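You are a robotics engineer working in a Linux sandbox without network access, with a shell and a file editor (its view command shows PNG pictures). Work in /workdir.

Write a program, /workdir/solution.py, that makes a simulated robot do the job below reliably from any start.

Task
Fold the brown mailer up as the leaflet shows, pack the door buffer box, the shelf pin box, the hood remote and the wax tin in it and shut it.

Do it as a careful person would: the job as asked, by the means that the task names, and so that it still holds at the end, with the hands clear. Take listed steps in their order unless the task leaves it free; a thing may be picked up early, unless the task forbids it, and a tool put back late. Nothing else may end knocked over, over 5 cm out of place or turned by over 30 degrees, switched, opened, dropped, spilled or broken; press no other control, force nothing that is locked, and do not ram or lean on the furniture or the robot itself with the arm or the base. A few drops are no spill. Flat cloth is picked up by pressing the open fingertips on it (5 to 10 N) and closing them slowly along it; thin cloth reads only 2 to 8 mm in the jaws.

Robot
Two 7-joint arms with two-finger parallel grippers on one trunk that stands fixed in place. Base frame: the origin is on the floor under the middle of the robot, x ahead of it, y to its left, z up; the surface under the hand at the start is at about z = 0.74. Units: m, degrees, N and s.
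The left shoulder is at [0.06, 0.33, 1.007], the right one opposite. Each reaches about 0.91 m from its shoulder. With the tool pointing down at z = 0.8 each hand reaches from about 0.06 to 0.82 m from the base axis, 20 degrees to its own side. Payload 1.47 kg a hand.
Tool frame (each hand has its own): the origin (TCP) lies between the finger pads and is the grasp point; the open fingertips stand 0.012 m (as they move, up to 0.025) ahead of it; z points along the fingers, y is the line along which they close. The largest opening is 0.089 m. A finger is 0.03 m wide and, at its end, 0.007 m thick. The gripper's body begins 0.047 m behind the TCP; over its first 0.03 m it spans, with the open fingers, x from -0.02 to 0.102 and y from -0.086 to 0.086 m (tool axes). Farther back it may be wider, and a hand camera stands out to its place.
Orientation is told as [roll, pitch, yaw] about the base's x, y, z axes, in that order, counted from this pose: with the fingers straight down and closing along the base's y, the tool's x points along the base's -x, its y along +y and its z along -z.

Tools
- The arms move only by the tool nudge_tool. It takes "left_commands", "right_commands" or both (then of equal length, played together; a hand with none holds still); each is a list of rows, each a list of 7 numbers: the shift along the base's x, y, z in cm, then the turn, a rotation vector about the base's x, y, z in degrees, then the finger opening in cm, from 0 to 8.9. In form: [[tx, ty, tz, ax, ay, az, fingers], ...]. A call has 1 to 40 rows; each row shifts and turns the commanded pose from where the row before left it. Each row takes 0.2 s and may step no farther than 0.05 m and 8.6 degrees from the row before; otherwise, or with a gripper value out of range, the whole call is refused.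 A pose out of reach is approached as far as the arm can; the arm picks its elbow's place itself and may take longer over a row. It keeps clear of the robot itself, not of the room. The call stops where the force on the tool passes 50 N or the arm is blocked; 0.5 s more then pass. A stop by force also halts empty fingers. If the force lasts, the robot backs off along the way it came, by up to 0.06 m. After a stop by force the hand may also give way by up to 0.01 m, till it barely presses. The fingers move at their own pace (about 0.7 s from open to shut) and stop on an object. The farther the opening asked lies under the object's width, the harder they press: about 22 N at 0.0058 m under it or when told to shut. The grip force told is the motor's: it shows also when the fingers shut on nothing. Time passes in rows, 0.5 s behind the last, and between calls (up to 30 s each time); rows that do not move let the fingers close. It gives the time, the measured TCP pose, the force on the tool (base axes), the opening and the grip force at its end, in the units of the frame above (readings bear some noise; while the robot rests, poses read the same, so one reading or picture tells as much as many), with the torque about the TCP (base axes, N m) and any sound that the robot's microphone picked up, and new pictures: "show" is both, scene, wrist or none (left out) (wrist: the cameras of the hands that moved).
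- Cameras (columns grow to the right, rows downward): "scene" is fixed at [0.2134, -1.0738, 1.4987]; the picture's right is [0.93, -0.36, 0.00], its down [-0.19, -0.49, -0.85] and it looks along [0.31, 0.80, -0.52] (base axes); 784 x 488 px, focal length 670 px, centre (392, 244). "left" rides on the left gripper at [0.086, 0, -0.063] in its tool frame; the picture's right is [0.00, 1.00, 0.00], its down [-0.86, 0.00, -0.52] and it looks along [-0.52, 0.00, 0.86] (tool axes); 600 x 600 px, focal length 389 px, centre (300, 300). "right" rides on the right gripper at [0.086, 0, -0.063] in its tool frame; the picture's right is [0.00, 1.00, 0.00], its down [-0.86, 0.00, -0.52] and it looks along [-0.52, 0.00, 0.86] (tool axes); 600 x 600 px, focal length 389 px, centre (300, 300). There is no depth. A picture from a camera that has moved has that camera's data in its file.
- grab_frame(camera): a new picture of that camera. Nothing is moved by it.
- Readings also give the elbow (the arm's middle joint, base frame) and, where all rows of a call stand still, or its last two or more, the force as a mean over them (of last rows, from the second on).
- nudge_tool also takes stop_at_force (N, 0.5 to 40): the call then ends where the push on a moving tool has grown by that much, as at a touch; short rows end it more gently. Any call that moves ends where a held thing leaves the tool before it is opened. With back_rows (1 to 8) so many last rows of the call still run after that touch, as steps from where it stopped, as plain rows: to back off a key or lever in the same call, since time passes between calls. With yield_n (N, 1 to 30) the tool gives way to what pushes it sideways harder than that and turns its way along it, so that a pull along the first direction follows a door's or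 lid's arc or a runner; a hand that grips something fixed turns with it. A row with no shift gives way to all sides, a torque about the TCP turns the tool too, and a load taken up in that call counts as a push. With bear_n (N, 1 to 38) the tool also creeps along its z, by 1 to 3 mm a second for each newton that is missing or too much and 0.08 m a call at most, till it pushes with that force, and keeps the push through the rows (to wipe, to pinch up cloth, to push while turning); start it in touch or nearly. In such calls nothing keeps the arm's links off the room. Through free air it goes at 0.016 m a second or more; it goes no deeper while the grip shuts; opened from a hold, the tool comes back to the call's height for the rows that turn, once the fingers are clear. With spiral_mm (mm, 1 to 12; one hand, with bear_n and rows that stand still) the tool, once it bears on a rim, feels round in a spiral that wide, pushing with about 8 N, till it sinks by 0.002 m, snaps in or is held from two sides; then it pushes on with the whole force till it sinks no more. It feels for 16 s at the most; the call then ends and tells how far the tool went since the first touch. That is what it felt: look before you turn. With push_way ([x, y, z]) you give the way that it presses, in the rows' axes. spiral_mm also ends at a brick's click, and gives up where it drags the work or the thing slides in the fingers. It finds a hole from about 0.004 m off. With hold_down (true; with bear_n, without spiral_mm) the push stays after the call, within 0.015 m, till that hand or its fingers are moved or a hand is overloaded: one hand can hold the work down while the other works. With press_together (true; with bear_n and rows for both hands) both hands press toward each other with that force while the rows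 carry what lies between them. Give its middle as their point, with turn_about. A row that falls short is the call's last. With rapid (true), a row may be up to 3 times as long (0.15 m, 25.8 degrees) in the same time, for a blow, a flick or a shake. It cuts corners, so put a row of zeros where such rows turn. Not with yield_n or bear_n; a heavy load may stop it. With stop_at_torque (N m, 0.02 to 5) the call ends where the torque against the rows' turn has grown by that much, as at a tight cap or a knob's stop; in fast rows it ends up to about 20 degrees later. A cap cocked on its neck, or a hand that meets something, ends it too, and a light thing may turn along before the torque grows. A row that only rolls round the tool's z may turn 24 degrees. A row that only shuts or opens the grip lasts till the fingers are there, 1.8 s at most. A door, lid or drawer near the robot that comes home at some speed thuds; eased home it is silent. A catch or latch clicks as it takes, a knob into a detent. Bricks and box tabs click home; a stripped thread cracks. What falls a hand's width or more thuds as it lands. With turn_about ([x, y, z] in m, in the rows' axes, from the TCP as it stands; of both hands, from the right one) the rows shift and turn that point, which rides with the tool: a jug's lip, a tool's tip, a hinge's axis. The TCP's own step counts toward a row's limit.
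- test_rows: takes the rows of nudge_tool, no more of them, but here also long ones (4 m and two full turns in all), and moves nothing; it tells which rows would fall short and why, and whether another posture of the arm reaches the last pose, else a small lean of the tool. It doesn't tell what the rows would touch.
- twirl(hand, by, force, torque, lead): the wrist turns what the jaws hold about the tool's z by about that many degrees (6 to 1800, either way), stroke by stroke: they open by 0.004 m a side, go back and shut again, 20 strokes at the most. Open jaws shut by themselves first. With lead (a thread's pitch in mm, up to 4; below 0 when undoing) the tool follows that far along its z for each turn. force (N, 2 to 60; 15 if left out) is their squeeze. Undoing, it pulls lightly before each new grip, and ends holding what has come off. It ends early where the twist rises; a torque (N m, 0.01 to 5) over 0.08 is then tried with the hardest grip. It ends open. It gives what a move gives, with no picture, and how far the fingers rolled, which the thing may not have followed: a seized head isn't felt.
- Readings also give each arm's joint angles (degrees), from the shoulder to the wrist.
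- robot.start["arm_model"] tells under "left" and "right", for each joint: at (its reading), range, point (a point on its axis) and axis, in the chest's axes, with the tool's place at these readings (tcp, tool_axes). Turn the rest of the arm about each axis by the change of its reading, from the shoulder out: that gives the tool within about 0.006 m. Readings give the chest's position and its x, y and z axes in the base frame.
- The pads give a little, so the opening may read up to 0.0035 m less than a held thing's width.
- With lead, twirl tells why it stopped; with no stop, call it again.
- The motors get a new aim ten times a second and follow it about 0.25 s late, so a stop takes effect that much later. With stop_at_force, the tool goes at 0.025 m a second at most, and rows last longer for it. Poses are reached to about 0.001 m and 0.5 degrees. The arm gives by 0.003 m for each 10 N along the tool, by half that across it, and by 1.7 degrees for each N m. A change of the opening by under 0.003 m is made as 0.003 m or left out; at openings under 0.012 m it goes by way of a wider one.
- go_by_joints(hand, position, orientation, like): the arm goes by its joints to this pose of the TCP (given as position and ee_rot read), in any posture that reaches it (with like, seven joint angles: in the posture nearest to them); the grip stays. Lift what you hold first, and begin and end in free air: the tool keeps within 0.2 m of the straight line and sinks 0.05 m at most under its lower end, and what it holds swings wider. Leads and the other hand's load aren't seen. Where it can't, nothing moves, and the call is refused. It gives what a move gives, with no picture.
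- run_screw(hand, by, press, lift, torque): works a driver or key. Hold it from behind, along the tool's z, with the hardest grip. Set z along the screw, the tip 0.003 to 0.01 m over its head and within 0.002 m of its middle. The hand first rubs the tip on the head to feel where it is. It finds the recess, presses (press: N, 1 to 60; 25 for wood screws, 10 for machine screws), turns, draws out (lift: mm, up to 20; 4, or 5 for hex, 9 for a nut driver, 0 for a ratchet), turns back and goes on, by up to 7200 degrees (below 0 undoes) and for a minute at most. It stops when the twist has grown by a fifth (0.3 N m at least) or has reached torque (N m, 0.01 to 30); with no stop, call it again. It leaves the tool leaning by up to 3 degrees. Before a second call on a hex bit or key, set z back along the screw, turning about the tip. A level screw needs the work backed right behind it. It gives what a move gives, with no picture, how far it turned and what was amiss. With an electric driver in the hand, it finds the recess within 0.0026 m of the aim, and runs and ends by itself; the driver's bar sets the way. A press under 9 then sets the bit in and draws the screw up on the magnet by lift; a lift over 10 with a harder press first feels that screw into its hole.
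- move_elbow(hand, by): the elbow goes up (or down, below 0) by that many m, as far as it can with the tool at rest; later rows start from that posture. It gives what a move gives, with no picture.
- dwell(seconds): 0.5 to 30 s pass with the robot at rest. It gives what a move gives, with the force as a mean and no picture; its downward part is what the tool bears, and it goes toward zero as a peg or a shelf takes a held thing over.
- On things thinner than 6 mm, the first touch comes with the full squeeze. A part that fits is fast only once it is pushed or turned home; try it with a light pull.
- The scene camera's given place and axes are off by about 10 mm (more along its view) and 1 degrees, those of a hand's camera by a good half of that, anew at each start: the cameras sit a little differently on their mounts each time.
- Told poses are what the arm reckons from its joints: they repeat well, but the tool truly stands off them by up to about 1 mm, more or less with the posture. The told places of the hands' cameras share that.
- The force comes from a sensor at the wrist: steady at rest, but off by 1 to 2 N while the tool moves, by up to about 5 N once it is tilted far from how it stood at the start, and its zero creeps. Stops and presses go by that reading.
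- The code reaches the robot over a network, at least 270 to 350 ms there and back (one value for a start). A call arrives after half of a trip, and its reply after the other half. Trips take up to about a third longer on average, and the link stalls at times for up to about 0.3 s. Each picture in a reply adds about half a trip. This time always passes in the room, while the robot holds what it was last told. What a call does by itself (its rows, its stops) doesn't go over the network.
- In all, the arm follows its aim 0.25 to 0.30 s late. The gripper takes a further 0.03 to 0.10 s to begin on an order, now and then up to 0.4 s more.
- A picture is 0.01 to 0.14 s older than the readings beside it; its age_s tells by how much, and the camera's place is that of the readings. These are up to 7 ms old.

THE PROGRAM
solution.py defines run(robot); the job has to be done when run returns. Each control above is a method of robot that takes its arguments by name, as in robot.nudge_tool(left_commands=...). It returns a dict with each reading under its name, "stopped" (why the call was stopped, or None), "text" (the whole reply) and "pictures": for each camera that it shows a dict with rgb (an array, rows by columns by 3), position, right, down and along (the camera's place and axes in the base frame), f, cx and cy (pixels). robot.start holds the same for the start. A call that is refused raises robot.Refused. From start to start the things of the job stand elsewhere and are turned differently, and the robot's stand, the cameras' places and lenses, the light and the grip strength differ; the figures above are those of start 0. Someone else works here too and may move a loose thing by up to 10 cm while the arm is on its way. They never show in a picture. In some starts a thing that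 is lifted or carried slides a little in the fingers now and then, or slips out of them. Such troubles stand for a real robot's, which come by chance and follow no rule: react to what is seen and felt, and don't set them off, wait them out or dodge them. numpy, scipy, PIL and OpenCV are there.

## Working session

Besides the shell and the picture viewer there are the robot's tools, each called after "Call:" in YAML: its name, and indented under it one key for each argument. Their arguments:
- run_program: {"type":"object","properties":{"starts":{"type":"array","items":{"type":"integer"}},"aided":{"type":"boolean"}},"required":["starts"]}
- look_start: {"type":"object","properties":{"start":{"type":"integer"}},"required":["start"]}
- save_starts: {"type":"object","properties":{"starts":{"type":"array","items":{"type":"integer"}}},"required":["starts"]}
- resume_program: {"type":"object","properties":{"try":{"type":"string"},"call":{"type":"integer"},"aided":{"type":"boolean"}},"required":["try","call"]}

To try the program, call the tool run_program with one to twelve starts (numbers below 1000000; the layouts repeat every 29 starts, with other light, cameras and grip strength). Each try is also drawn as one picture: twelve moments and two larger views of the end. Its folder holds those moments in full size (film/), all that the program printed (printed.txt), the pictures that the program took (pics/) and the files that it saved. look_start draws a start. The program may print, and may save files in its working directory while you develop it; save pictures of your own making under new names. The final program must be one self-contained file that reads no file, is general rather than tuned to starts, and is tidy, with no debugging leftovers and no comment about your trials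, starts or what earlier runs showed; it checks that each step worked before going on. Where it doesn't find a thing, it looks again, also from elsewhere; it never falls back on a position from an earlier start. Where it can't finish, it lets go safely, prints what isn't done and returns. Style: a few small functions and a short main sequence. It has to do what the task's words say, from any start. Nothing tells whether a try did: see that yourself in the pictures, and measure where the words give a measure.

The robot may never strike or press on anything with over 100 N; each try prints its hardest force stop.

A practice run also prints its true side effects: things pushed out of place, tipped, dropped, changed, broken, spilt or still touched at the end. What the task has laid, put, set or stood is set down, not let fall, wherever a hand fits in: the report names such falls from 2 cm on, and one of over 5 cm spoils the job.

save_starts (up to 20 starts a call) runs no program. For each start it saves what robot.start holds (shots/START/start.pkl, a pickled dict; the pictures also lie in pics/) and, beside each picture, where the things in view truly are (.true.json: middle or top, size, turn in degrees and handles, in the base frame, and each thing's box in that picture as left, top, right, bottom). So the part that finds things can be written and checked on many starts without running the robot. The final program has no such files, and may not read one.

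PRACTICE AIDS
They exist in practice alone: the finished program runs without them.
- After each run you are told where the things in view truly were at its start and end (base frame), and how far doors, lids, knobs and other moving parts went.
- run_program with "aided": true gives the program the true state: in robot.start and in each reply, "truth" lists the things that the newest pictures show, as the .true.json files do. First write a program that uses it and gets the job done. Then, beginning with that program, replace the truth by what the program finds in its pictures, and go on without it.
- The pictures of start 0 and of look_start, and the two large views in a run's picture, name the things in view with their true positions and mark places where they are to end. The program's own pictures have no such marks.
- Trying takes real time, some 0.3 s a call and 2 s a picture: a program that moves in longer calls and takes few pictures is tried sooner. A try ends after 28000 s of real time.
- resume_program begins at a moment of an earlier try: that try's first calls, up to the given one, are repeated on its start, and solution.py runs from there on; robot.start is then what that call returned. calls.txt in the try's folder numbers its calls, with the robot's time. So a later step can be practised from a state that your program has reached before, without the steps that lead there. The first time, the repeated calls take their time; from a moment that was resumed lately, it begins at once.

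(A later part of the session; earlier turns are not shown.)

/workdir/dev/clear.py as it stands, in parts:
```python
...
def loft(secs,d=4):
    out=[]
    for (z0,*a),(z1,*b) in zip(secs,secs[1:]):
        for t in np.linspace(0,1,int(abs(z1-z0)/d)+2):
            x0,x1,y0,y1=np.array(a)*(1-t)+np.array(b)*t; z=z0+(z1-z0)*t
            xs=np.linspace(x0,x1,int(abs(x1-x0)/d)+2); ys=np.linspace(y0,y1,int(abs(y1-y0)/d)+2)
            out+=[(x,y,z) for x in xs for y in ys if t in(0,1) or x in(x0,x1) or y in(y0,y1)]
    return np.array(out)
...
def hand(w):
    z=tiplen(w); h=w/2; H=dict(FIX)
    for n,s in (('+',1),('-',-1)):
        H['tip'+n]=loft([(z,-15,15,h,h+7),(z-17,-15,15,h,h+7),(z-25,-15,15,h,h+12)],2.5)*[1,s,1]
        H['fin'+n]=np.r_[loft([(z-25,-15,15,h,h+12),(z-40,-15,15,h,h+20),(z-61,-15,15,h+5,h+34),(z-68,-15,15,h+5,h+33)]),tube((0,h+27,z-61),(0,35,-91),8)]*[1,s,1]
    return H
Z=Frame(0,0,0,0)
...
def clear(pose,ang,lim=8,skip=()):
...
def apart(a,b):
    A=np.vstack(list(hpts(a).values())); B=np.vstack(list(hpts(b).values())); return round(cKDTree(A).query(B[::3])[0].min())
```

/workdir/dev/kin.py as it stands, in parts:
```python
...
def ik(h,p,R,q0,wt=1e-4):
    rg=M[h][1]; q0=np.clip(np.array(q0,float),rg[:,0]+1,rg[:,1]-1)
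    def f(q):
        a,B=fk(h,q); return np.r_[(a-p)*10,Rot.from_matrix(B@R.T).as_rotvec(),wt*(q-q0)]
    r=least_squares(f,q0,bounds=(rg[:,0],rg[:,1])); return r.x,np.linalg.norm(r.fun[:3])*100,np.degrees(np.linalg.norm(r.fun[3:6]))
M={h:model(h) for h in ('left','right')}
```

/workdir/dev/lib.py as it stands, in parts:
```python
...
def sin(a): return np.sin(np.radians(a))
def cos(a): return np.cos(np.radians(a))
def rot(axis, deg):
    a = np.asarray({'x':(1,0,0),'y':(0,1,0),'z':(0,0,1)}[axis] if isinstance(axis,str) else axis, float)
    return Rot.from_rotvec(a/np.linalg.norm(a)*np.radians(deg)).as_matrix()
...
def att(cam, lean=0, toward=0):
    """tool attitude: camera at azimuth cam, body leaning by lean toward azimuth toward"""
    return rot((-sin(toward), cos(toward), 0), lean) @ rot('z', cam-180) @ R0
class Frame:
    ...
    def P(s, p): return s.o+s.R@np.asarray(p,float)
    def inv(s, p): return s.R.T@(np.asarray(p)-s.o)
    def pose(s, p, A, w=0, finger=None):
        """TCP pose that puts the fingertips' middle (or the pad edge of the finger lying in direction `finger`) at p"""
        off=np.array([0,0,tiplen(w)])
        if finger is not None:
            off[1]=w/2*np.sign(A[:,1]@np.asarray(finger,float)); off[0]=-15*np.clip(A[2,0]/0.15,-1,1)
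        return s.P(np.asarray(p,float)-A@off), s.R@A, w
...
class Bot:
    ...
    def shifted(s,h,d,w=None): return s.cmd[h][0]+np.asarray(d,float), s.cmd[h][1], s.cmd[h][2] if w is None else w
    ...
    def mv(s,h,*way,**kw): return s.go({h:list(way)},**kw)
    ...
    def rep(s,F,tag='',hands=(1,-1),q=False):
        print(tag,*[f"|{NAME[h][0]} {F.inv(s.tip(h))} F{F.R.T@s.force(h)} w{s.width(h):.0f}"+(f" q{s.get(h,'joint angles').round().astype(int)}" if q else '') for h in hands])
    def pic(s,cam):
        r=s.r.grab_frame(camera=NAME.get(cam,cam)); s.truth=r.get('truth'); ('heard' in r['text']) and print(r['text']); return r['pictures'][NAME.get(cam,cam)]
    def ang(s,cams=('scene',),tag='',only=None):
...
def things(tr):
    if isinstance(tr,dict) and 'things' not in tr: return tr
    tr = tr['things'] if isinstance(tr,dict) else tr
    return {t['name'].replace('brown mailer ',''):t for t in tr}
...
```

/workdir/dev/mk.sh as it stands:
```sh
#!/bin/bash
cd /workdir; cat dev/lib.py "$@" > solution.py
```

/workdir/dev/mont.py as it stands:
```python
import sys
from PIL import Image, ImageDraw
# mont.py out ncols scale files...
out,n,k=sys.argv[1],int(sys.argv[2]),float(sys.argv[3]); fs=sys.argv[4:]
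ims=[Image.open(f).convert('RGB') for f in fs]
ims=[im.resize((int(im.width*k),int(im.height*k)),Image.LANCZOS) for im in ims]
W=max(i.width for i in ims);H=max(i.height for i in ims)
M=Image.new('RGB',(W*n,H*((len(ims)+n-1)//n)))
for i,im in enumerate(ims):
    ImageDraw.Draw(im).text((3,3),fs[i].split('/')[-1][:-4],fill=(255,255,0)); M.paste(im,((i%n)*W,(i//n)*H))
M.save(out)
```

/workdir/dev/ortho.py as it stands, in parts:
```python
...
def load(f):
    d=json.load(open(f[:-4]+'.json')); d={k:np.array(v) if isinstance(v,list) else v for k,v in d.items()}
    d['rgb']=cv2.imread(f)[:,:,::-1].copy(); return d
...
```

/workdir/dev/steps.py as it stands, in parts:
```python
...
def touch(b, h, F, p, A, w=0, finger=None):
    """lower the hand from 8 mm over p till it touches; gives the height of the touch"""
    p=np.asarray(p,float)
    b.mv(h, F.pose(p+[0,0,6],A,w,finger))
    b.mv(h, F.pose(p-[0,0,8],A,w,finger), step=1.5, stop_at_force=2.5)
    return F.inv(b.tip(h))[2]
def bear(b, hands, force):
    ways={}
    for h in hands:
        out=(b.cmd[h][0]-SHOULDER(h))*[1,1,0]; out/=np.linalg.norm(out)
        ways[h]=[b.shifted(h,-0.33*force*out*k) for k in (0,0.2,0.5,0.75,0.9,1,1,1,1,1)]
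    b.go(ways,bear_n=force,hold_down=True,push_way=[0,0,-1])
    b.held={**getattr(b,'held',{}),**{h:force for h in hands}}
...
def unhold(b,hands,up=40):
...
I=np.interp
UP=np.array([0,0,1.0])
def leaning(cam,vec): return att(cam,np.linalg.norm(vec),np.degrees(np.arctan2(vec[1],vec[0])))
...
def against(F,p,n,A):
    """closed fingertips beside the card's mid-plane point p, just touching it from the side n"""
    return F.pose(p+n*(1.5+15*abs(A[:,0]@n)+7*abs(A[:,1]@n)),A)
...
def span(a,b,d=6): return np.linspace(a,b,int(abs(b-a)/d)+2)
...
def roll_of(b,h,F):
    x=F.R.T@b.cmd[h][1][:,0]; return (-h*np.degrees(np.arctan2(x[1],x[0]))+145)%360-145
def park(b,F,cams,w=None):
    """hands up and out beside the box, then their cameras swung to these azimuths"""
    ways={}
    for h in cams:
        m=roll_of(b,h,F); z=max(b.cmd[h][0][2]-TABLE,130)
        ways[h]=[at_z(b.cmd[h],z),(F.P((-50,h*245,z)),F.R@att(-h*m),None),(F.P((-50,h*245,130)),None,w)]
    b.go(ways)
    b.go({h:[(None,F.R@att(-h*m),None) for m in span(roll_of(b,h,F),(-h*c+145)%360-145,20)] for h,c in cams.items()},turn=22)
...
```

View /workdir/dev/v.png

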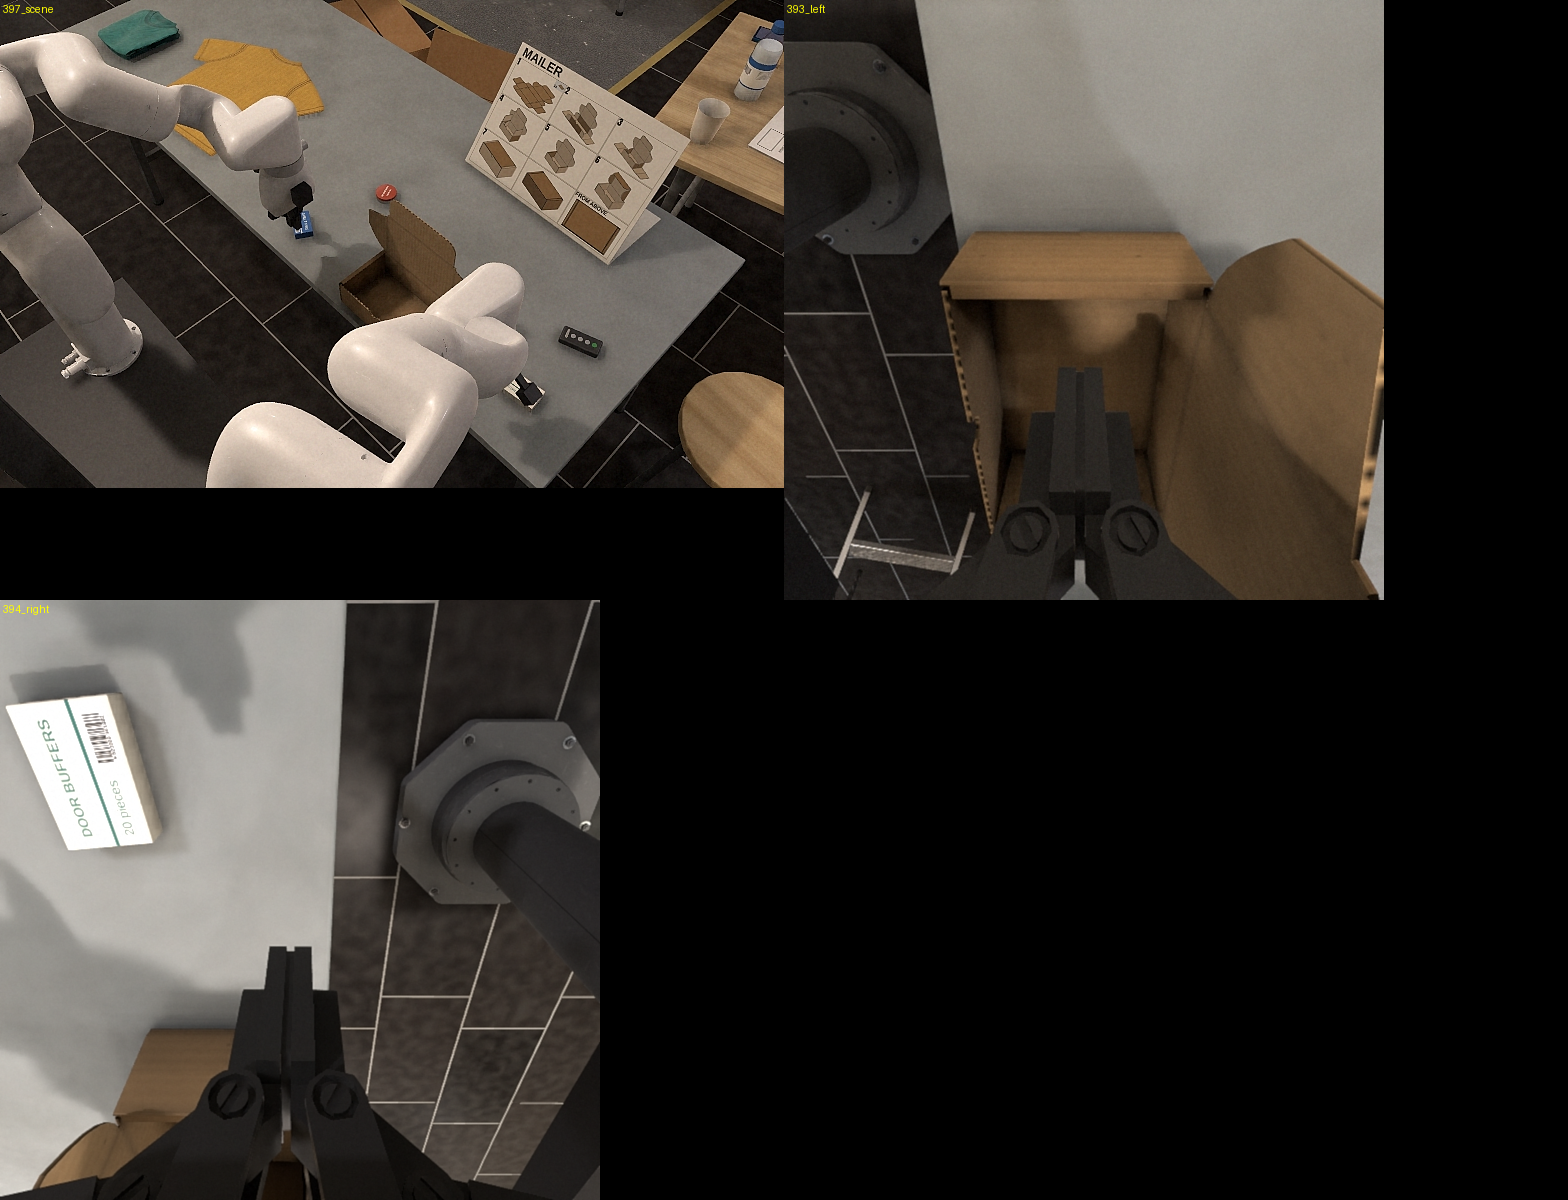

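```bash
cd /workdir
cat > dev/items.py <<'E'
import json,glob,numpy as np
for s in range(29):
    T={}
    for f in glob.glob(f'/workdir/shots/{s}/pics/*.true.json'):
        for t in json.load(open(f))['things']: T[t['name']]=t
    m=T['brown mailer']; o=f"{s:2d} M({m['centre'][0]*1e3:.0f},{m['centre'][1]*1e3:4.0f},{(m['yaw']+270)%360-180:4.0f})"
    for n in ('door buffer box','hood remote','shelf pin box','wax tin'):
        if n in T:
            c=np.array(T[n]['centre'])*1e3; r=np.hypot(c[0]-60,abs(c[1])-330)
            o+=f" {n[0]}({c[0]:.0f},{c[1]:4.0f},{T[n]['yaw']:4.0f} r{r:.0f})"
        else: o+=f' {n[0]} -'
    print(o,[k for k in T if 'mailer' not in k and k not in ('door buffer box','hood remote','shelf pin box','wax tin')])
E
python3 dev/items.py; cat dev/kin.py
```

```text
 0 M(529,-102,  -9) d(627,-422, -73 r574) h(654,-322, 106 r594) s(659, 282,  52 r601) w(744,  78, 146 r729) []
 1 M(539, -20,  21) d(476,-307,-161 r417) h(716,-285, -38 r658) s(802, 246,-167 r747) w(691, 316,-127 r631) ['yellow t-shirt']
 2 M(597,  -4, -32) d(566,-354, -64 r507) h(758,-341, 136 r698) s(645, 301, -39 r586) w(475, 198, 122 r435) []
 3 M(521,-109, -18) d(571,-511,  66 r542) h(781,-344,  83 r721) s(473, 131,-160 r458) w(571, 227,  65 r521) []
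 4 M(612,  52, 147) d(513,-327,-156 r453) h(676,-352,  89 r616) s(518, 341, -41 r458) w(800, 292,  24 r741) []
 5 M(545, -95,  20) d(531,-394, 154 r475) h(683,-390, -73 r626) s(601, 210, -32 r554) w(602, 342, -28 r542) []
 6 M(532, -42,  15) d(696,-260,-138 r640) h(556,-349, -87 r496) s(773, 246, 151 r718) w(585, 206,  22 r539) []
 7 M(573, -35,   6) d(721,-308, 104 r661) h(485,-267,  22 r430) s(549, 440,-102 r501) w(578, 306, 178 r519) []
 8 M(510,  35,  -9) d(775,-165,  95 r734) h(636,-237,  44 r583) s(487, 358, -75 r428) w(701, 195,-161 r655) []
 9 M(575,   5,  -3) d(558,-285, -85 r500) h(719,-296,-163 r660) s(520, 307,-121 r461) w(716, 243,  23 r662) []
10 M(609,-166,  -6) d(773,-427, 162 r720) h(563,-466, 114 r521) s(700,  92,  55 r683) w(597, 164,-174 r562) []
11 M(558, -44, -16) d(725,-304, 145 r666) h(597,-361, -70 r538) s(835, 205, -15 r785) w(473, 245, -75 r422) []
12 M(524,  20,   6) d(565,-295, 115 r506) h(778,-258,  92 r722) s(659, 270,  62 r602) w(596, 382, -95 r539) []
13 M(584,-103,  27) d(666,-428,-109 r614) h(521,-466,-118 r481) s(567, 192, -73 r525) w(717, 163, 145 r678) []
14 M(575,  10,  17) d(695,-349,  75 r635) h(804,-167,  81 r762) s(582, 305, -54 r523) w(742, 252, 157 r686) []
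15 M(544,  28,  -2) d(768,-259,  37 r712) h(787,-135, 121 r753) s(660, 297, -99 r601) w(789, 283,-147 r731) []
16 M(562,  23,  18) d(764,-176,  61 r721) h(669,-300, 103 r610) s(610, 279, -60 r552) w(808, 278, -30 r750) []
17 M(547,-216,  14) d(802,-386,  34 r744) h(620,-505, 174 r587) s(544, 235, 167 r493) w(713,  24,  47 r721) []
18 M(571, -23, -18) d(865,-226, -99 r812) h(458,-359, -60 r399) s(531, 276, 168 r474) w(804, 167,-153 r762) []
19 M(516,   9, -16) d(564,-283, -31 r506) h(833,-191, -49 r785) s(519, 371,-179 r461) w(588, 299, 160 r529) []
20 M(572,  30,  33) d(594,-308,   4 r534) h(764,-203,-152 r715) s(724, 306, -48 r664) w(575, 267, 145 r519) []
21 M(571,  -6, -19) d(501,-342, -89 r441) h(632,-295, -77 r573) s(791, 192,-134 r744) w(674, 306, -53 r614) ['yellow t-shirt']
22 M(552,  24, -30) d(594,-321,-137 r534) h(703,-270, 128 r646) s(571, 294,  60 r512) w(712, 267,-151 r655) []
23 M(543, 103,  11) d(524,-201,-140 r482) h(763, -87,-176 r744) s(624, 334,  20 r564) w(784, 283,-162 r726) []
24 M(568, -81,   7) d(777,-347, 133 r717) h(681,-356, -42 r622) s(437, 276, -94 r381) w(772, 178, -81 r728) []
25 M(648,  60,-178) d(532,-242,-153 r480) h(737,-273,-176 r679) s(495, 293,  57 r437) w(809, 214, 173 r758) []
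26 M(530,  56,  13) d(623,-245,-118 r569) h(802,-159,-133 r761) s(587, 337,-146 r527) w(763, 301,-136 r704) []
27 M(533, -64, -29) d(783,-355,-150 r723) h(664,-431,-109 r612) s(704, 214, 128 r654) w(536, 231, -60 r486) []
28 M(518, -38, -13) d(471,-330, 119 r411) h(811,-327,  10 r751) s(569, 278,-135 r512) w(449, 200, 142 r410) []
import numpy as np, pickle
from scipy.spatial.transform import Rotation as Rot
from scipy.optimize import least_squares
np.set_printoptions(precision=3, suppress=True, linewidth=200)
S=pickle.load(open('/workdir/shots/0/start.pkl','rb')); AM=S['arm_model']; CH=np.array([0,0,1.007])
def model(h):
    m=AM[h]
    return tuple(np.array(m[k]) for k in ('at','range','point','axis','tcp'))+(np.array(m['tool_axes']).T,)
def fk(h,q,pts=False):
    at,rg,P,A,tcp,T=M[h]; R=np.eye(3); t=np.zeros(3); out=[]
    for i in range(7):
        out.append(R@P[i]+t+CH)
        Q=Rot.from_rotvec(A[i]/np.linalg.norm(A[i])*np.radians(q[i]-at[i])).as_matrix()
        t=t+R@(P[i]-Q@P[i]); R=R@Q
    return (R@tcp+t+CH,R@T,np.array(out)) if pts else (R@tcp+t+CH,R@T)
def ik(h,p,R,q0,wt=1e-4):
    rg=M[h][1]; q0=np.clip(np.array(q0,float),rg[:,0]+1,rg[:,1]-1)
    def f(q):
        a,B=fk(h,q); return np.r_[(a-p)*10,Rot.from_matrix(B@R.T).as_rotvec(),wt*(q-q0)]
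    r=least_squares(f,q0,bounds=(rg[:,0],rg[:,1])); return r.x,np.linalg.norm(r.fun[:3])*100,np.degrees(np.linalg.norm(r.fun[3:6]))
M={h:model(h) for h in ('left','right')}
```

```bash
cd /workdir; cat > dev/pack.py <<'E'
W0=Frame(0,0,0)
ITEMS={'door buffer box':(-1,44,(0,-26),180,(0,-30)),'hood remote':(-1,36,(0,26),180,(0,34)),'shelf pin box':(1,40,(-2,4),90,(35,0)),'wax tin':(1,48,(-20,4),180,None)}
def wrap(a,lo=-180): return (a-lo)%360+lo
def swing(b,h,F,p,cam,w=None,lean=0,toward=0):
    """to the point p (TCP), the camera going round the free way"""
    m0,m1=roll_of(b,h,F),wrap(-h*cam,-145); p0=b.cmd[h][0]; n=max(int(abs(m1-m0)/20)+1,1); q=F.P(p)
    return [(p0+(q-p0)*k,F.R@att(-h*(m0+(m1-m0)*k),lean*k,toward),w) for k in np.linspace(0,1,n+1)[1:]]
def pack(b,F,name,c,yaw):
    h,w,(u,v),cam,push=ITEMS[name]; tz=8 if cam==90 else 4
    m=wrap(-h*yaw,-145); m=min((x for x in (m-180,m,m+180) if -60<x<185),key=lambda x:abs(x-100))
    A=att(-h*m); G=W0.pose((*c,tz),A,w)
    b.mv(h,*swing(b,h,W0,(*c,130),-h*m,w+30),turn=8.4); b.mv(h,(G[0],A,w+30)); b.mv(h,(None,None,w-6)); b.rep(W0,'grip',(h,),q=True)
    b.mv(h,b.shifted(h,(0,0,110)))
    A=att(cam,0 if cam==90 else 0,180); G=F.pose((u-5*(cam==180),v,tz+3),A,w)
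    b.mv(h,*swing(b,h,F,F.inv(G[0])+[-15,0,100],cam),turn=8.4); b.rep(F,'over',(h,),q=True)
    b.mv(h,(G[0]+UP*70,G[1],None),(G[0]+UP*8,G[1],None)); b.rep(F,'low',(h,))
    b.mv(h,(G[0]-UP*2,G[1],None),step=3,stop_at_force=3); b.rep(F,'down',(h,))
    b.mv(h,(None,None,w+5)); b.mv(h,b.shifted(h,(0,0,30))); b.rep(F,'up',(h,))
    if push is not None:
        d=np.array([*push,0.0]); n=d/np.linalg.norm(d); p=np.array([u-5*(cam==180),v,7.0])-n*(w/2+7)
        if cam==90: A=att(cam,4,180)
        b.mv(h,(None,None,0)); b.mv(h,F.pose(p-6*n+[0,0,25],A),F.pose(p-6*n,A),F.pose(p+d,A),step=10); b.rep(F,'pushed',(h,))
        b.mv(h,F.pose(p+d-8*n,A))
    b.mv(h,b.shifted(h,(-8,0,50)),b.shifted(h,(-25,0,110)))
    b.pic(h); t=things(b.truth); print(name,[(k[0],F.inv(np.array(t[k]['centre'])*1000),t[k]['yaw'],t[k]['tilt']) for k in ITEMS if k in t]); b.ang((h,),only=('fw','l'))
E
cat > dev/e.py <<'E'
def run(robot):
    b=Bot(robot); F=Frame(512,0,0)
    pack(b,F,'door buffer box',(558,-285),-85)
    pack(b,F,'hood remote',(719,-296),-163+90)
    park(b,F,{-1:-90})
    pack(b,F,'shelf pin box',(520,307),-121)
    pack(b,F,'wax tin',(716,243),180)
    park(b,F,{1:90})
    robot.grab_frame(camera='scene')
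E
dev/mk.sh dev/steps.py dev/pack.py dev/e.py
```

```text
(no output)
```

Call:
resume_program:
  try: "042_start9"
  call: 336
  aided: true

```text
start 9: the program ran to its end; ended at 719 s after 63 calls; force stops 0; side effects: wb box on the floor; picture: runs/043_start9/film.png
truly, at the start (base frame, m): brown mailer middle [0.575, 0.005, 0.741], turned -93.0 degrees; door buffer box middle [0.558, -0.285, 0.748], turned -85.0 degrees; brown mailer inside top [0.579, 0.005, 0.743], turned -93.0 degrees; shelf pin box middle [0.52, 0.307, 0.749], turned -121.0 degrees; hood remote middle [0.719, -0.296, 0.748], turned -163.0 degrees; wax tin middle [0.716, 0.243, 0.749], turned 23.0 degrees; brown mailer right front ear middle [0.479, -0.111, 0.741], turned to -0.0 degrees (shut 90.0, open 0.0); brown mailer right inner wall middle [0.564, -0.194, 0.741], turned to 0.0 degrees (shut 90.0, open 0.0); brown mailer right wall top middle [0.566, -0.16, 0.741], turned to 0.0 degrees (shut 90.0, open 0.0); brown mailer left front ear middle [0.493, 0.131, 0.741], turned to -0.0 degrees (shut 90.0, open 0.0); brown mailer right outer wall middle [0.568, -0.125, 0.741], turned to -0.0 degrees (shut 90.0, open 0.0); brown mailer left inner wall middle [0.587, 0.204, 0.741], turned to 0.0 degrees (shut 90.0, open 0.0); brown mailer left wall top middle [0.585, 0.169, 0.741], turned to 0.0 degrees (shut 90.0, open 0.0); brown mailer left outer wall middle [0.583, 0.135, 0.741], turned to -0.0 degrees (shut 90.0, open 0.0); brown mailer right back ear middle [0.657, -0.121, 0.741], turned to 0.0 degrees (shut 90.0, open 0.0); brown mailer front wall middle [0.485, 0.01, 0.741], turned to 0.0 degrees (shut 90.0, open 0.0)
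truly, at the end (base frame, m): brown mailer middle [0.38, 0.331, 0.001], turned 88.0 degrees; door buffer box middle [0.399, 0.279, 0.011], turned -83.0 degrees; brown mailer inside top [0.376, 0.331, 0.003], turned 88.0 degrees; shelf pin box middle [0.55, 0.003, 0.749], turned 91.0 degrees; hood remote middle [0.506, 0.061, 0.748], turned -93.0 degrees; wax tin middle [0.649, 0.256, 0.749], turned 24.0 degrees
truly, parts that move: brown mailer right front ear turns from 90 (shut) to 0 (open) degrees: -0 at the start, -0 to 90 on the way, 89.5 at the end; brown mailer right inner wall turns from 90 (shut) to 0 (open) degrees: 0 at the start, 0 to 86.6 on the way, 86.6 at the end; brown mailer right wall top turns from 90 (shut) to 0 (open) degrees: 0 at the start, 0 to 93.9 on the way, 92.8 at the end; brown mailer left front ear turns from 90 (shut) to 0 (open) degrees: -0 at the start, -0 to 89.8 on the way, 89.5 at the end; brown mailer right outer wall turns from 90 (shut) to 0 (open) degrees: -0 at the start, -0 to 90.4 on the way, 89.6 at the end; brown mailer left inner wall turns from 90 (shut) to 0 (open) degrees: 0 at the start, 0 to 98.6 on the way, 87.9 at the end; brown mailer left wall top turns from 90 (shut) to 0 (open) degrees: 0 at the start, 0 to 92.2 on the way, 91.4 at the end; brown mailer left outer wall turns from 90 (shut) to 0 (open) degrees: -0 at the start, -0 to 90.2 on the way, 89.6 at the end
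grip |r [ 557.3 -284.     4.2] F[-0.3 -0.4  0.5] w43 q[-35  32  42 120 -33  40 -67]
over |r [-20.  -24.8 107. ] F[-0.1 -0.6  0.2] w43 q[ -21   35   66  109  -37   61 -120]
low |r [ -5.2 -24.5  14.9] F[-0.3 -0.2  0.4] w43
down |r [ -5.1 -23.8   7.5] F[-0.4 -0.5  0.8] w43
up |r [ -4.4 -25.5  38.4] F[-0.2 -0.5  0.1] w50
pushed |r [ -4.  -25.2  12.1] F[-0.6  0.8  8.2] w0
door buffer box [('d', array([ -4., -55.,  11.]), 0.0, 0), ('h', array([ 207., -296.,    8.]), -163.0, 0), ('s', array([  8., 307.,   9.]), -121.0, 0), ('w', array([204., 243.,   9.]), 23.0, 0)]
 fw=89 l=-1 (F(513.0,-30.0,0.0), 0, 0.741)
grip |r [ 720.5 -297.2    5.6] F[-0.1 -0.2  0.4] w36 q[-20  58  36  73 -35  61 -87]
over |r [-18.5  24.6 107.5] F[-0.1 -0.5  0.3] w36 q[ -10   39   61  101  -38   63 -116]
  > heard: thud
low |r [-3.7 25.  15.3] F[-0.1 -0.1  0.7] w36
down |r [-3.3 24.6  5.5] F[ 0.1 -0.2  1.5] w36
up |r [-4.1 23.8 35.2] F[-0.2 -0.7  0.2] w41
pushed |r [-4.2 34.   8.1] F[-0.7 -1.   3.9] w0
hood remote [('d', array([-113.,  279., -729.]), -83.0, 0), ('h', array([-6., 56.,  8.]), -89.0, 0), ('s', array([  8., 307.,   9.]), -121.0, 0), ('w', array([204., 243.,   9.]), 23.0, 0)]
  (F(380.0,331.0,178.0), 0, 0.001)
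grip |l [520.3 307.2   8.9] F[-0.4 -0.3 -0.4] w40 q[  -8   18   11  130   -6   32 -113]
over |l [-17.3   3.3 111.6] F[-0.5  0.  -0.8] w40 q[ 29  20   8 107  -4  53 130]
low |l [-2.9  3.4 19.1] F[-0.4 -0.3 -0.8] w40
down |l [-2.2  3.8 10.4] F[-0.5 -0.4 -0.9] w40
up |l [-3.2  3.4 40. ] F[ 0.  -0.4 -0.7] w45
pushed |l [5.5 3.9 7.8] F[-0.3  0.  -0.2] w0
shelf pin box [('d', array([-113.,  279., -729.]), -83.0, 0), ('h', array([-6., 56.,  8.]), -89.0, 0), ('s', array([38.,  3.,  9.]), 91.0, 0), ('w', array([204., 243.,   9.]), 23.0, 0)]
  (F(380.0,331.0,178.0), 0, 0.001)
grip |l [713.  242.7   3. ] F[-0.6 -0.3  0.1] w42 q[ -16   57   36   74  -35   60 -155]
over |l [-42.6   4.7 106.4] F[ 0.  -0.2 -0.3] w42 q[ -10   26   53  112  -25   55 -124]
low |l [-28.    3.3  14.1] F[-0.1 -0.4 -0.3] w42
down |l [-27.9   3.4   3.8] F[-0.4 -0.3 -0.2] w42
up |l [-27.8   4.2  35.8] F[-0.4 -0.8 -0.3] w53
wax tin [('d', array([-113.,  279., -729.]), -83.0, 0), ('h', array([-6., 61.,  8.]), -93.0, 0), ('s', array([38.,  3.,  9.]), 91.0, 0), ('w', array([137., 256.,   9.]), 24.0, 0)]
  (F(380.0,331.0,178.0), 0, 0.001)
```

```bash
cd /workdir; ls runs/043_start9/pics | tail -12; python3 dev/mont.py dev/v.png 2 0.8 $(ls runs/043_start9/pics/*right.png | head -2)
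```

```text
430_right.json
430_right.png
447_left.json
447_left.png
448_left.json
448_left.png
461_left.json
461_left.png
462_left.json
462_left.png
465_scene.json
465_scene.png
```

View /workdir/dev/v.png

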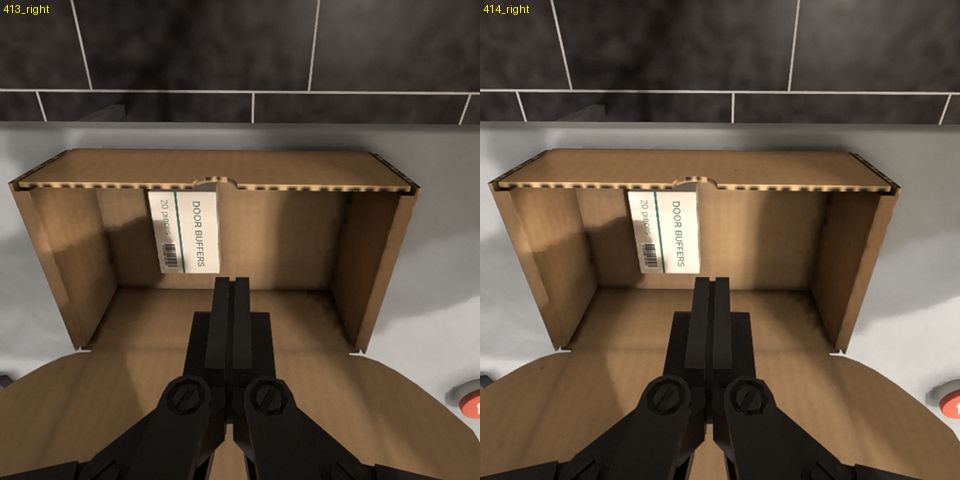

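```bash
cd /workdir; cat > dev/pack.py <<'E'
W0=Frame(0,0,0)
ITEMS={'door buffer box':(-1,44,(-5,-26),180,(0,-30)),'hood remote':(-1,36,(-5,26),180,(0,34)),'shelf pin box':(1,40,(-2,4),90,(35,0)),'wax tin':(1,48,(-20,4),180,None)}
def wrap(a,lo=-180): return (a-lo)%360+lo
def swing(b,h,pts,cam,w=None):
    """through these TCP points, the camera going round the free way"""
    m0,m1=roll_of(b,h,W0),wrap(-h*cam,-145); P=np.array([b.cmd[h][0],*pts]); s=np.r_[0,np.cumsum(np.linalg.norm(np.diff(P,axis=0),axis=1)+1e-3)]; s/=s[-1]
    return [(np.array([I(k,s,P[:,i]) for i in range(3)]),att(-h*(m0+(m1-m0)*k)),w) for k in np.unique(np.r_[s,np.linspace(0,1,int(abs(m1-m0)/90)+2)])[1:]]
def pack(b,F,name,c,yaw):
    h,w,(u,v),cam,push=ITEMS[name]; tz=8 if cam==90 else 4; gate=F.P((-50,h*270,130))
    for i in range(2):
        m=wrap(-h*yaw,-145); m=min((x for x in (m-180,m,m+180) if -60<x<185),key=lambda x:abs(x-100))
        b.mv(h,*swing(b,h,[gate]*(1-i)+[W0.P((*c,110-50*i))],-h*m,89),turn=8.4); b.pic(h); t=things(b.truth)[name]; c=np.array(t['centre'][:2])*1000
    A=att(-h*m); G=W0.pose((*c,tz),A,w)
    b.mv(h,(G[0]+UP*35,A,None),(G[0],A,w+30)); b.mv(h,(None,None,w-6)); b.rep(W0,'grip',(h,),q=True)
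    b.mv(h,b.shifted(h,(0,0,110)))
    A=att(cam); G=F.pose((u,v,tz+3),A,w)
    b.mv(h,*swing(b,h,[gate,F.P((-50,h*120,130)),G[0]+F.R@[-15,0,100]],cam+F.yaw),turn=8.4); b.rep(F,'over',(h,),q=True)
    b.mv(h,(G[0]+UP*70,G[1],None),(G[0]+UP*8,G[1],None))
    b.mv(h,(G[0]-UP*2,G[1],None),step=3,stop_at_force=3); b.rep(F,'down',(h,))
    b.mv(h,(None,None,w+5)); b.mv(h,b.shifted(h,(0,0,30)))
    if push is not None:
        d=np.array([*push,0.0]); n=d/np.linalg.norm(d); p=np.array([u,v,8.0])-n*(w/2+12)
        if cam==90: A=att(cam,4,180)
        b.mv(h,F.pose(p-6*n+[0,0,28],A)); b.mv(h,F.pose(p-6*n,A),step=10); b.rep(F,'beside',(h,)); b.mv(h,F.pose(p+d,A),step=10); b.rep(F,'pushed',(h,))
        b.mv(h,F.pose(p+d-8*n,A))
    b.mv(h,b.shifted(h,(-8,0,50)),b.shifted(h,(-25,0,110)))
    b.pic(h); t=things(b.truth); print(name,[(k[0],F.inv(np.array(t[k]['centre'])*1000),t[k]['yaw'],t[k]['tilt']) for k in ITEMS if k in t]); b.ang((h,),only=('fw','l'))
E
dev/mk.sh dev/steps.py dev/pack.py dev/e.py
```

```text
(no output)
```

Call:
resume_program:
  try: "042_start9"
  call: 336
  aided: true

```text
start 9: the program ran to its end; ended at 728 s after 77 calls; force stops 0; side effects: none; picture: runs/044_start9/film.png
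truly, at the start (base frame, m): brown mailer middle [0.575, 0.005, 0.741], turned -93.0 degrees; door buffer box middle [0.558, -0.285, 0.748], turned -85.0 degrees; brown mailer inside top [0.579, 0.005, 0.743], turned -93.0 degrees; shelf pin box middle [0.52, 0.307, 0.749], turned -121.0 degrees; hood remote middle [0.719, -0.296, 0.748], turned -163.0 degrees; wax tin middle [0.716, 0.243, 0.749], turned 23.0 degrees; brown mailer right front ear middle [0.479, -0.111, 0.741], turned to -0.0 degrees (shut 90.0, open 0.0); brown mailer right inner wall middle [0.564, -0.194, 0.741], turned to 0.0 degrees (shut 90.0, open 0.0); brown mailer right wall top middle [0.566, -0.16, 0.741], turned to 0.0 degrees (shut 90.0, open 0.0); brown mailer left front ear middle [0.493, 0.131, 0.741], turned to -0.0 degrees (shut 90.0, open 0.0); brown mailer right outer wall middle [0.568, -0.125, 0.741], turned to -0.0 degrees (shut 90.0, open 0.0); brown mailer left inner wall middle [0.587, 0.204, 0.741], turned to 0.0 degrees (shut 90.0, open 0.0); brown mailer left wall top middle [0.585, 0.169, 0.741], turned to 0.0 degrees (shut 90.0, open 0.0); brown mailer left outer wall middle [0.583, 0.135, 0.741], turned to -0.0 degrees (shut 90.0, open 0.0); brown mailer right back ear middle [0.657, -0.121, 0.741], turned to 0.0 degrees (shut 90.0, open 0.0); brown mailer front wall middle [0.485, 0.01, 0.741], turned to 0.0 degrees (shut 90.0, open 0.0)
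truly, at the end (base frame, m): brown mailer middle [0.516, -0.002, 0.741], turned -89.0 degrees; door buffer box middle [0.512, -0.06, 0.751], turned 1.0 degrees; brown mailer inside top [0.52, -0.002, 0.743], turned -89.0 degrees; shelf pin box middle [0.537, 0.004, 0.752], turned 90.0 degrees; hood remote middle [0.51, 0.059, 0.751], turned -88.0 degrees; wax tin middle [0.491, 0.004, 0.752], turned 24.0 degrees; brown mailer right wall top middle [0.518, -0.097, 0.804], turned to 92.7 degrees (shut 90.0, open 0.0); brown mailer left wall top middle [0.514, 0.093, 0.804], turned to 91.5 degrees (shut 90.0, open 0.0); brown mailer left lid wing middle [0.573, 0.11, 0.863], turned to 0.0 degrees (shut 90.0, open 0.0); brown mailer right lid wing middle [0.578, -0.111, 0.863], turned to 1.3 degrees (shut 90.0, open 0.0); brown mailer left front ear middle [0.481, 0.093, 0.772], turned to 89.5 degrees (shut 90.0, open 0.0); brown mailer right outer wall middle [0.519, -0.1, 0.773], turned to 89.6 degrees (shut 90.0, open 0.0); brown mailer left outer wall middle [0.514, 0.097, 0.773], turned to 89.6 degrees (shut 90.0, open 0.0); brown mailer right inner wall middle [0.518, -0.093, 0.773], turned to 86.6 degrees (shut 90.0, open 0.0); brown mailer left inner wall middle [0.514, 0.09, 0.773], turned to 87.9 degrees (shut 90.0, open 0.0); brown mailer front wall middle [0.457, -0.003, 0.773], turned to 89.2 degrees (shut 90.0, open 0.0)
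truly, parts that move: brown mailer right front ear turns from 90 (shut) to 0 (open) degrees: -0 at the start, -0 to 89.5 on the way, 89.5 at the end; brown mailer right inner wall turns from 90 (shut) to 0 (open) degrees: 0 at the start, 0 to 86.6 on the way, 86.6 at the end; brown mailer right wall top turns from 90 (shut) to 0 (open) degrees: 0 at the start, 0 to 92.9 on the way, 92.7 at the end; brown mailer left front ear turns from 90 (shut) to 0 (open) degrees: -0 at the start, -0 to 89.5 on the way, 89.5 at the end; brown mailer right outer wall turns from 90 (shut) to 0 (open) degrees: -0 at the start, -0 to 89.6 on the way, 89.6 at the end; brown mailer left inner wall turns from 90 (shut) to 0 (open) degrees: 0 at the start, 0 to 87.9 on the way, 87.9 at the end; brown mailer left wall top turns from 90 (shut) to 0 (open) degrees: 0 at the start, 0 to 91.6 on the way, 91.5 at the end; brown mailer left outer wall turns from 90 (shut) to 0 (open) degrees: -0 at the start, -0 to 89.6 on the way, 89.6 at the end
grip |r [ 557.4 -284.8    4.4] F[-0.2 -0.3  0.4] w43 q[-33  31  39 120 -31  39 -69]
over |r [-19.2 -26.1 107.7] F[-0.2 -0.4  0.1] w43 q[ -17   30   59  110  -31   57 -124]
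down |r [ -5.1 -26.    7.3] F[ 0.  -0.4  0.7] w43
beside |r [-4.4 14.4  6.9] F[-0.3 -0.3  0.5] w0
pushed |r [ -4.9 -22.1   7.6] F[-0.5 -0.1  0.4] w0
door buffer box [('d', array([ -5., -58.,  11.]), 0.0, 0), ('h', array([ 207., -296.,    8.]), -163.0, 0), ('s', array([  8., 307.,   9.]), -121.0, 0), ('w', array([204., 243.,   9.]), 23.0, 0)]
 fw=89 l=-1 (F(512.0,0.0,0.0), 0, 0.741)
grip |r [ 718.9 -295.5    4.1] F[-0.1 -0.3  0.5] w36 q[-20  57  35  74 -33  60 -87]
over |r [-18.7  25.8 106.8] F[-0.1 -0.2  0.6] w36 q[  -8   37   57  101  -35   62 -118]
down |r [-4.4 26.6  7.1] F[-0.2 -0.3  1.1] w36
beside |r [ -5.  -10.    7.8] F[-0.5 -0.3  0.6] w0
pushed |r [-4.7 29.5  7.6] F[-0.3 -0.5  0.3] w0
hood remote [('d', array([ -5., -58.,  11.]), 0.0, 0), ('h', array([-4., 61., 11.]), -90.0, 0), ('s', array([  8., 307.,   9.]), -121.0, 0), ('w', array([204., 243.,   9.]), 23.0, 0)]
 fw=89 l=-1 (F(512.0,0.0,0.0), 0, 0.741)
grip |l [519.  307.8   9. ] F[-0.7 -0.7  2.2] w40 q[  -7   18    9  131   -5   32 -114]
over |l [-18.2   5.  111. ] F[-0.4  0.1 -0.9] w40 q[ 21  20  17 108  -7  54 132]
down |l [-3.5  4.5 11.5] F[ 0.  -0.3 -0.1] w40
beside |l [-37.2   2.7  15.6] F[ 0.4  1.  10.8] w0
pushed |l [ 0.   2.5 12. ] F[-4.5  0.   7.5] w0
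shelf pin box [('d', array([  0., -60.,  11.]), 1.0, 0), ('h', array([-2., 59., 11.]), -88.0, 0), ('s', array([25.,  4., 12.]), 90.0, 0), ('w', array([204., 243.,   9.]), 23.0, 0)]
 fw=89 l=0 (F(516.0,-2.0,1.0), 0, 0.741)
grip |l [716.4 243.6   5.6] F[-1.  -0.2  2. ] w48 q[  -7   54   22   73  -21   57 -162]
over |l [-35.4   4.4 107.5] F[-0.2 -0.4 -0.5] w48 q[   2   22   40  111  -18   53 -130]
down |l [-20.7   4.7  11.3] F[ 0.  -0.3 -0.3] w48
wax tin [('d', array([  0., -60.,  11.]), 1.0, 0), ('h', array([-2., 59., 11.]), -88.0, 0), ('s', array([25.,  4., 12.]), 90.0, 0), ('w', array([-21.,   4.,  12.]), 24.0, 0)]
 fw=89 l=0 (F(516.0,-2.0,1.0), 0, 0.741)
```

```bash
cd /workdir
cd dev; python3 - <<'E'
import re
s=open('clear.py').read()
s=s.replace("loft([(z,-15,15,h,h+7),(z-17,-15,15,h,h+7),(z-25,-15,15,h,h+12)],2.5)","loft([(z,-15,15,h,h+7),(z-25,-15,15,h,h+18)],2.5)").replace("(z-25,-15,15,h,h+12),(z-40,-15,15,h,h+20),","(z-25,-15,15,h,h+18),")
open('clear.py','w').write(s)
E
cat > lid.py <<'E'
def wing_push(F,s,angs,gap=0):
    res=[]; K=[0,45,90,125,165]
    for a in angs:
        W=rot('y',I(a,[0,15,90,160],[0,-8,0,7])); rad=W@np.array([-sin(a),s*cos(a),0]); n=W@np.array([cos(a),s*sin(a),0])
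        A=att(s*I(a,K,[0,45,90,90,90]),I(a,K,[25,20,16,28,40]),s*I(a,K,[75,90,120,160,180]))
        res.append(against(F,np.array([59,s*86.5,64.5])+55*W[:,2]+42*rad+gap*n,n,A))
    return res
E
cat > t.py <<'E'
from clear import *
import kin
np.set_printoptions(precision=0, suppress=True, linewidth=200)
exec(open('steps.py').read()); exec(open('lid.py').read())
BOX=dict(fw=90,bw=90,lfe=90,lbe=90,rfe=90,rbe=90,low=90,row=90,lwt=90,rwt=90,liw=90,riw=90)
F=Frame(516,0,0); q=[0,35,50,105,-35,60,60]
for a in (0,15,30,45,60,90,110,125,140,155,165):
    p=wing_push(Z,-1,[a])[0]; P=wing_push(F,-1,[a])[0]
    q,e,r=kin.ik('right',P[0]/1000,P[1],q)
    print(a,clear(p,{**BOX,'rwi':a,'l':-I(a,[0,15,90,160],[0,-8,0,7])},10),q,round(e),apart(p,Z.pose((0,95,66),att(90,12,90),76)))
E
python3 t.py
```

```text
0 {'tip+/rwi': 0, 'fin+/rwi': 3, 'tip-/rwi': 0, 'fin-/rwi': 3} [-41.  47.  66. 101. -20.  57.  27.] 0 183
15 {'tip+/rwi': 0, 'fin+/rwi': 8, 'tip-/rwi': 1, 'fin-/rwi': 8} [-44.  40.  66. 109. -16.  51.  40.] 0 178
30 {'tip+/rwi': 0, 'fin+/rwi': 8, 'tip-/rwi': 0, 'fin-/rwi': 8} [-45.  34.  65. 114. -12.  47.  53.] 0 175
45 {'tip+/rwi': 0, 'fin+/rwi': 7, 'tip-/rwi': 0, 'fin-/rwi': 8} [-44.  28.  64. 118.  -8.  43.  67.] 0 173
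60 {'tip+/rwi': 0, 'fin+/rwi': 7, 'tip-/rwi': 0, 'fin-/rwi': 7} [-42.  22.  62. 123.  -4.  38.  80.] 0 168
90 {'tip+/rwi': 0, 'fin+/rwi': 6, 'tip-/rwi': 0, 'fin-/rwi': 6} [-33.  14.  56. 127.  -3.  33. 114.] 0 139
110 {'tip+/rwi': 2, 'tip-/rwi': 1, 'fin-/rwi': 5} [-30.   9.  56. 135.  -6.  18. 120.] 0 124
125 {'tip+/rwi': 3, 'tip-/rwi': 1, 'fin-/rwi': 5} [-17.   7.  44. 136. -36.  13. 148.] 0 104
140 {'tip+/rwi': 4, 'tip-/rwi': 0, 'fin-/rwi': 7} [-10.   9.  37. 133. -60.  14. 171.] 0 86
155 {'tip+/rwi': 5, 'tip-/rwi': 1, 'fin-/rwi': 9} [ 64.  11. -36. 131. -57.  10. 175.] 0 66
165 {'tip+/rwi': 5, 'tip-/rwi': 0} [ 84.  19. -56. 130. -52.   8. 175.] 0 54
```

```bash
cd /workdir/dev; cat > lid.py <<'E'
def wing_push(F,s,angs,gap=0):
    res=[]; K=[0,90,130,165]
    for a in angs:
        W=rot('y',I(a,[0,15,90,160],[0,-8,0,7])); rad=W@np.array([-sin(a),s*cos(a),0]); n=W@np.array([cos(a),s*sin(a),0])
        A=leaning(180,[I(a,K,[0,0,-8,-18]),s*I(a,K,[24,25,22,8])])
        res.append(against(F,np.array([59,s*86.5,64.5])+55*W[:,2]+40*rad+gap*n,n,A))
    return res
def lid_point(lid,tuck,r):
    """point of the tuck flap r from its crease (of the lid, below 0) and the direction of the panel; angles from upright"""
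    way=lambda a:np.array([-sin(a),0,cos(a)])
    return np.array([59,0,64.5])+115*way(lid)+r*way(lid+(tuck if r>0 else 0))
def tuck_twist(F,h,angs,up=0,w=6):
    return [F.pose(lid_point(0,a,22+up)+[0,h*30,0],att(h*90,a,180),w) for a in angs]
E
cat >> t.py <<'E'
q=[0,35,50,105,-35,60,130]
for a in (0,15,30,45,60,75,90,105):
    p=tuck_twist(Z,-1,[a])[0]; P=tuck_twist(F,-1,[a])[0]
    q,e,r=kin.ik('right',P[0]/1000,P[1],q)
    print(a,clear(p,{**BOX,'rwi':88,'lwi':88,'tf':a},10),q,round(e),apart(p,Z.pose((0,95,66),att(90,12,90),76)))
E
sed -i 's/q=\[0,35,50,105,-35,60,60\]/q=[0,35,50,105,-35,60,-120]/' t.py; python3 t.py
```

```text
0 {'tip+/rwi': 0, 'fin+/rwi': 0, 'tip-/rwi': 0, 'fin-/rwi': 0} [ -46.   45.   70.  109.  -25.   48. -150.] 0 178
15 {'tip+/rwi': 0, 'fin+/rwi': 4, 'tip-/rwi': 2, 'fin-/rwi': 7} [ -50.   43.   72.  113.  -24.   47. -150.] 0 178
30 {'tip+/rwi': 0, 'fin+/rwi': 3, 'tip-/rwi': 3} [ -52.   42.   74.  116.  -24.   45. -150.] 0 178
45 {'tip+/rwi': 0, 'fin+/rwi': 2, 'tip-/rwi': 4} [ -54.   42.   75.  118.  -24.   44. -149.] 0 174
60 {'tip+/rwi': 0, 'fin+/rwi': 1, 'tip-/rwi': 6} [ -54.   41.   76.  120.  -23.   43. -149.] 0 167
90 {'tip+/rwi': 0, 'fin+/rwi': 1, 'tip-/rwi': 6} [ -52.   40.   76.  121.  -23.   41. -146.] 0 144
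110 {'tip+/rwi': 0, 'fin+/rwi': 1, 'tip-/rwi': 6} [ -51.   37.   76.  124.  -25.   36. -143.] 0 131
125 {'tip+/rwi': 0, 'fin+/rwi': 2, 'tip-/rwi': 5} [ -49.   34.   75.  125.  -27.   33. -141.] 0 121
140 {'tip+/rwi': 0, 'fin+/rwi': 4, 'tip-/rwi': 4} [ -44.   29.   71.  125.  -30.   31. -135.] 0 105
155 {'tip+/rwi': 0, 'fin+/rwi': 6, 'tip-/rwi': 3} [ -35.   25.   65.  123.  -36.   31. -127.] 0 87
165 {'tip+/rwi': 0, 'fin+/rwi': 9, 'tip-/rwi': 2} [ -28.   24.   60.  121.  -42.   33. -121.] 0 75
0 {'tip+/tf': 2, 'fin+/tf': 2, 'tip-/tf': 2, 'fin-/tf': 2} [ -5.  33.  48.  83. -25.  75. 135.] 0 84
15 {'tip+/tf': 2, 'fin+/tf': 2, 'tip-/tf': 2, 'fin-/tf': 2} [-10.  20.  49. 103. -29.  54. 141.] 0 76
30 {'tip+/tf': 2, 'fin+/tf': 2, 'tip-/tf': 2, 'fin-/tf': 2} [-10.  10.  47. 118. -42.  37. 156.] 0 73
45 {'tip+/tf': 2, 'fin+/tf': 2, 'tip-/tf': 2, 'fin-/tf': 2} [106.  12. -73. 129. -54.  17. 175.] 0 67
60 {'tip+/tf': 2, 'fin+/tf': 2, 'tip-/tf': 2, 'fin-/tf': 2} [120.  49. -89. 139. -30.  -9. 175.] 0 62
75 {'tip+/tf': 2, 'fin+/tf': 2, 'tip-/tf': 2, 'fin-/tf': 2} [122.  75. -84. 144.  -4. -20. 175.] 0 63
90 {'tip+/tf': 2, 'fin+/tf': 2, 'tip-/tf': 2, 'fin-/tf': 2} [126.  99. -75. 143.  22. -19. 175.] 0 64
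105 {'tip+/tf': 2, 'fin+/tf': 2, 'tip-/tf': 2, 'fin-/tf': 2} [110.  96. -57. 119.  90. -43. 112.] 0 62
```

```bash
cd /workdir; tail -1 runs/044_start9/calls.txt; cat >> dev/lid.py <<'E'
def rim_hold(b,h,F,force):
    A=att(180,26,h*90); p=np.array([-25,h*96.5,66]); n=(0,-h,0)
    b.mv(h,F.pose(p+[-20,h*40,60],A,16,n),F.pose(p+[0,0,15],A,16,n))
    print('rim',touch(b,h,F,p,A,16,n)); bear(b,(h,),force)
def wing(b,F,s):
    only=('l','rlwi','llwi','fw')
    p0=wing_push(F,s,[0],14)[0]
    b.mv(s,(p0[0]+F.R@[-60,s*90,30],p0[1],0),(p0[0]+F.R@[5,s*70,15],p0[1],0),p0); b.rep(F,'w0',q=True)
    a0=0
    for a in (20,90,150,165,175):
        b.mv(s,*wing_push(F,s,span(a0,a,5)),step=12); b.rep(F,a); b.ang((1,-1),only=only); a0=a
    b.mv(s,*wing_push(F,s,span(160,75,8))); b.mv(s,b.shifted(s,(-20,s*60,20))); b.ang((1,-1),only=only)
E
cat > dev/e.py <<'E'
def run(robot):
    b=Bot(robot); F=Frame(516,-2,1)
    park(b,F,{1:180,-1:180})
    rim_hold(b,1,F,28); wing(b,F,-1)
    unhold(b,(1,),40); park(b,F,{1:180,-1:180})
    rim_hold(b,-1,F,28); wing(b,F,1)
    robot.grab_frame(camera='scene')
E
dev/mk.sh dev/steps.py dev/pack.py dev/lid.py dev/e.py
```

```text
413 727.2 s grab_frame
```

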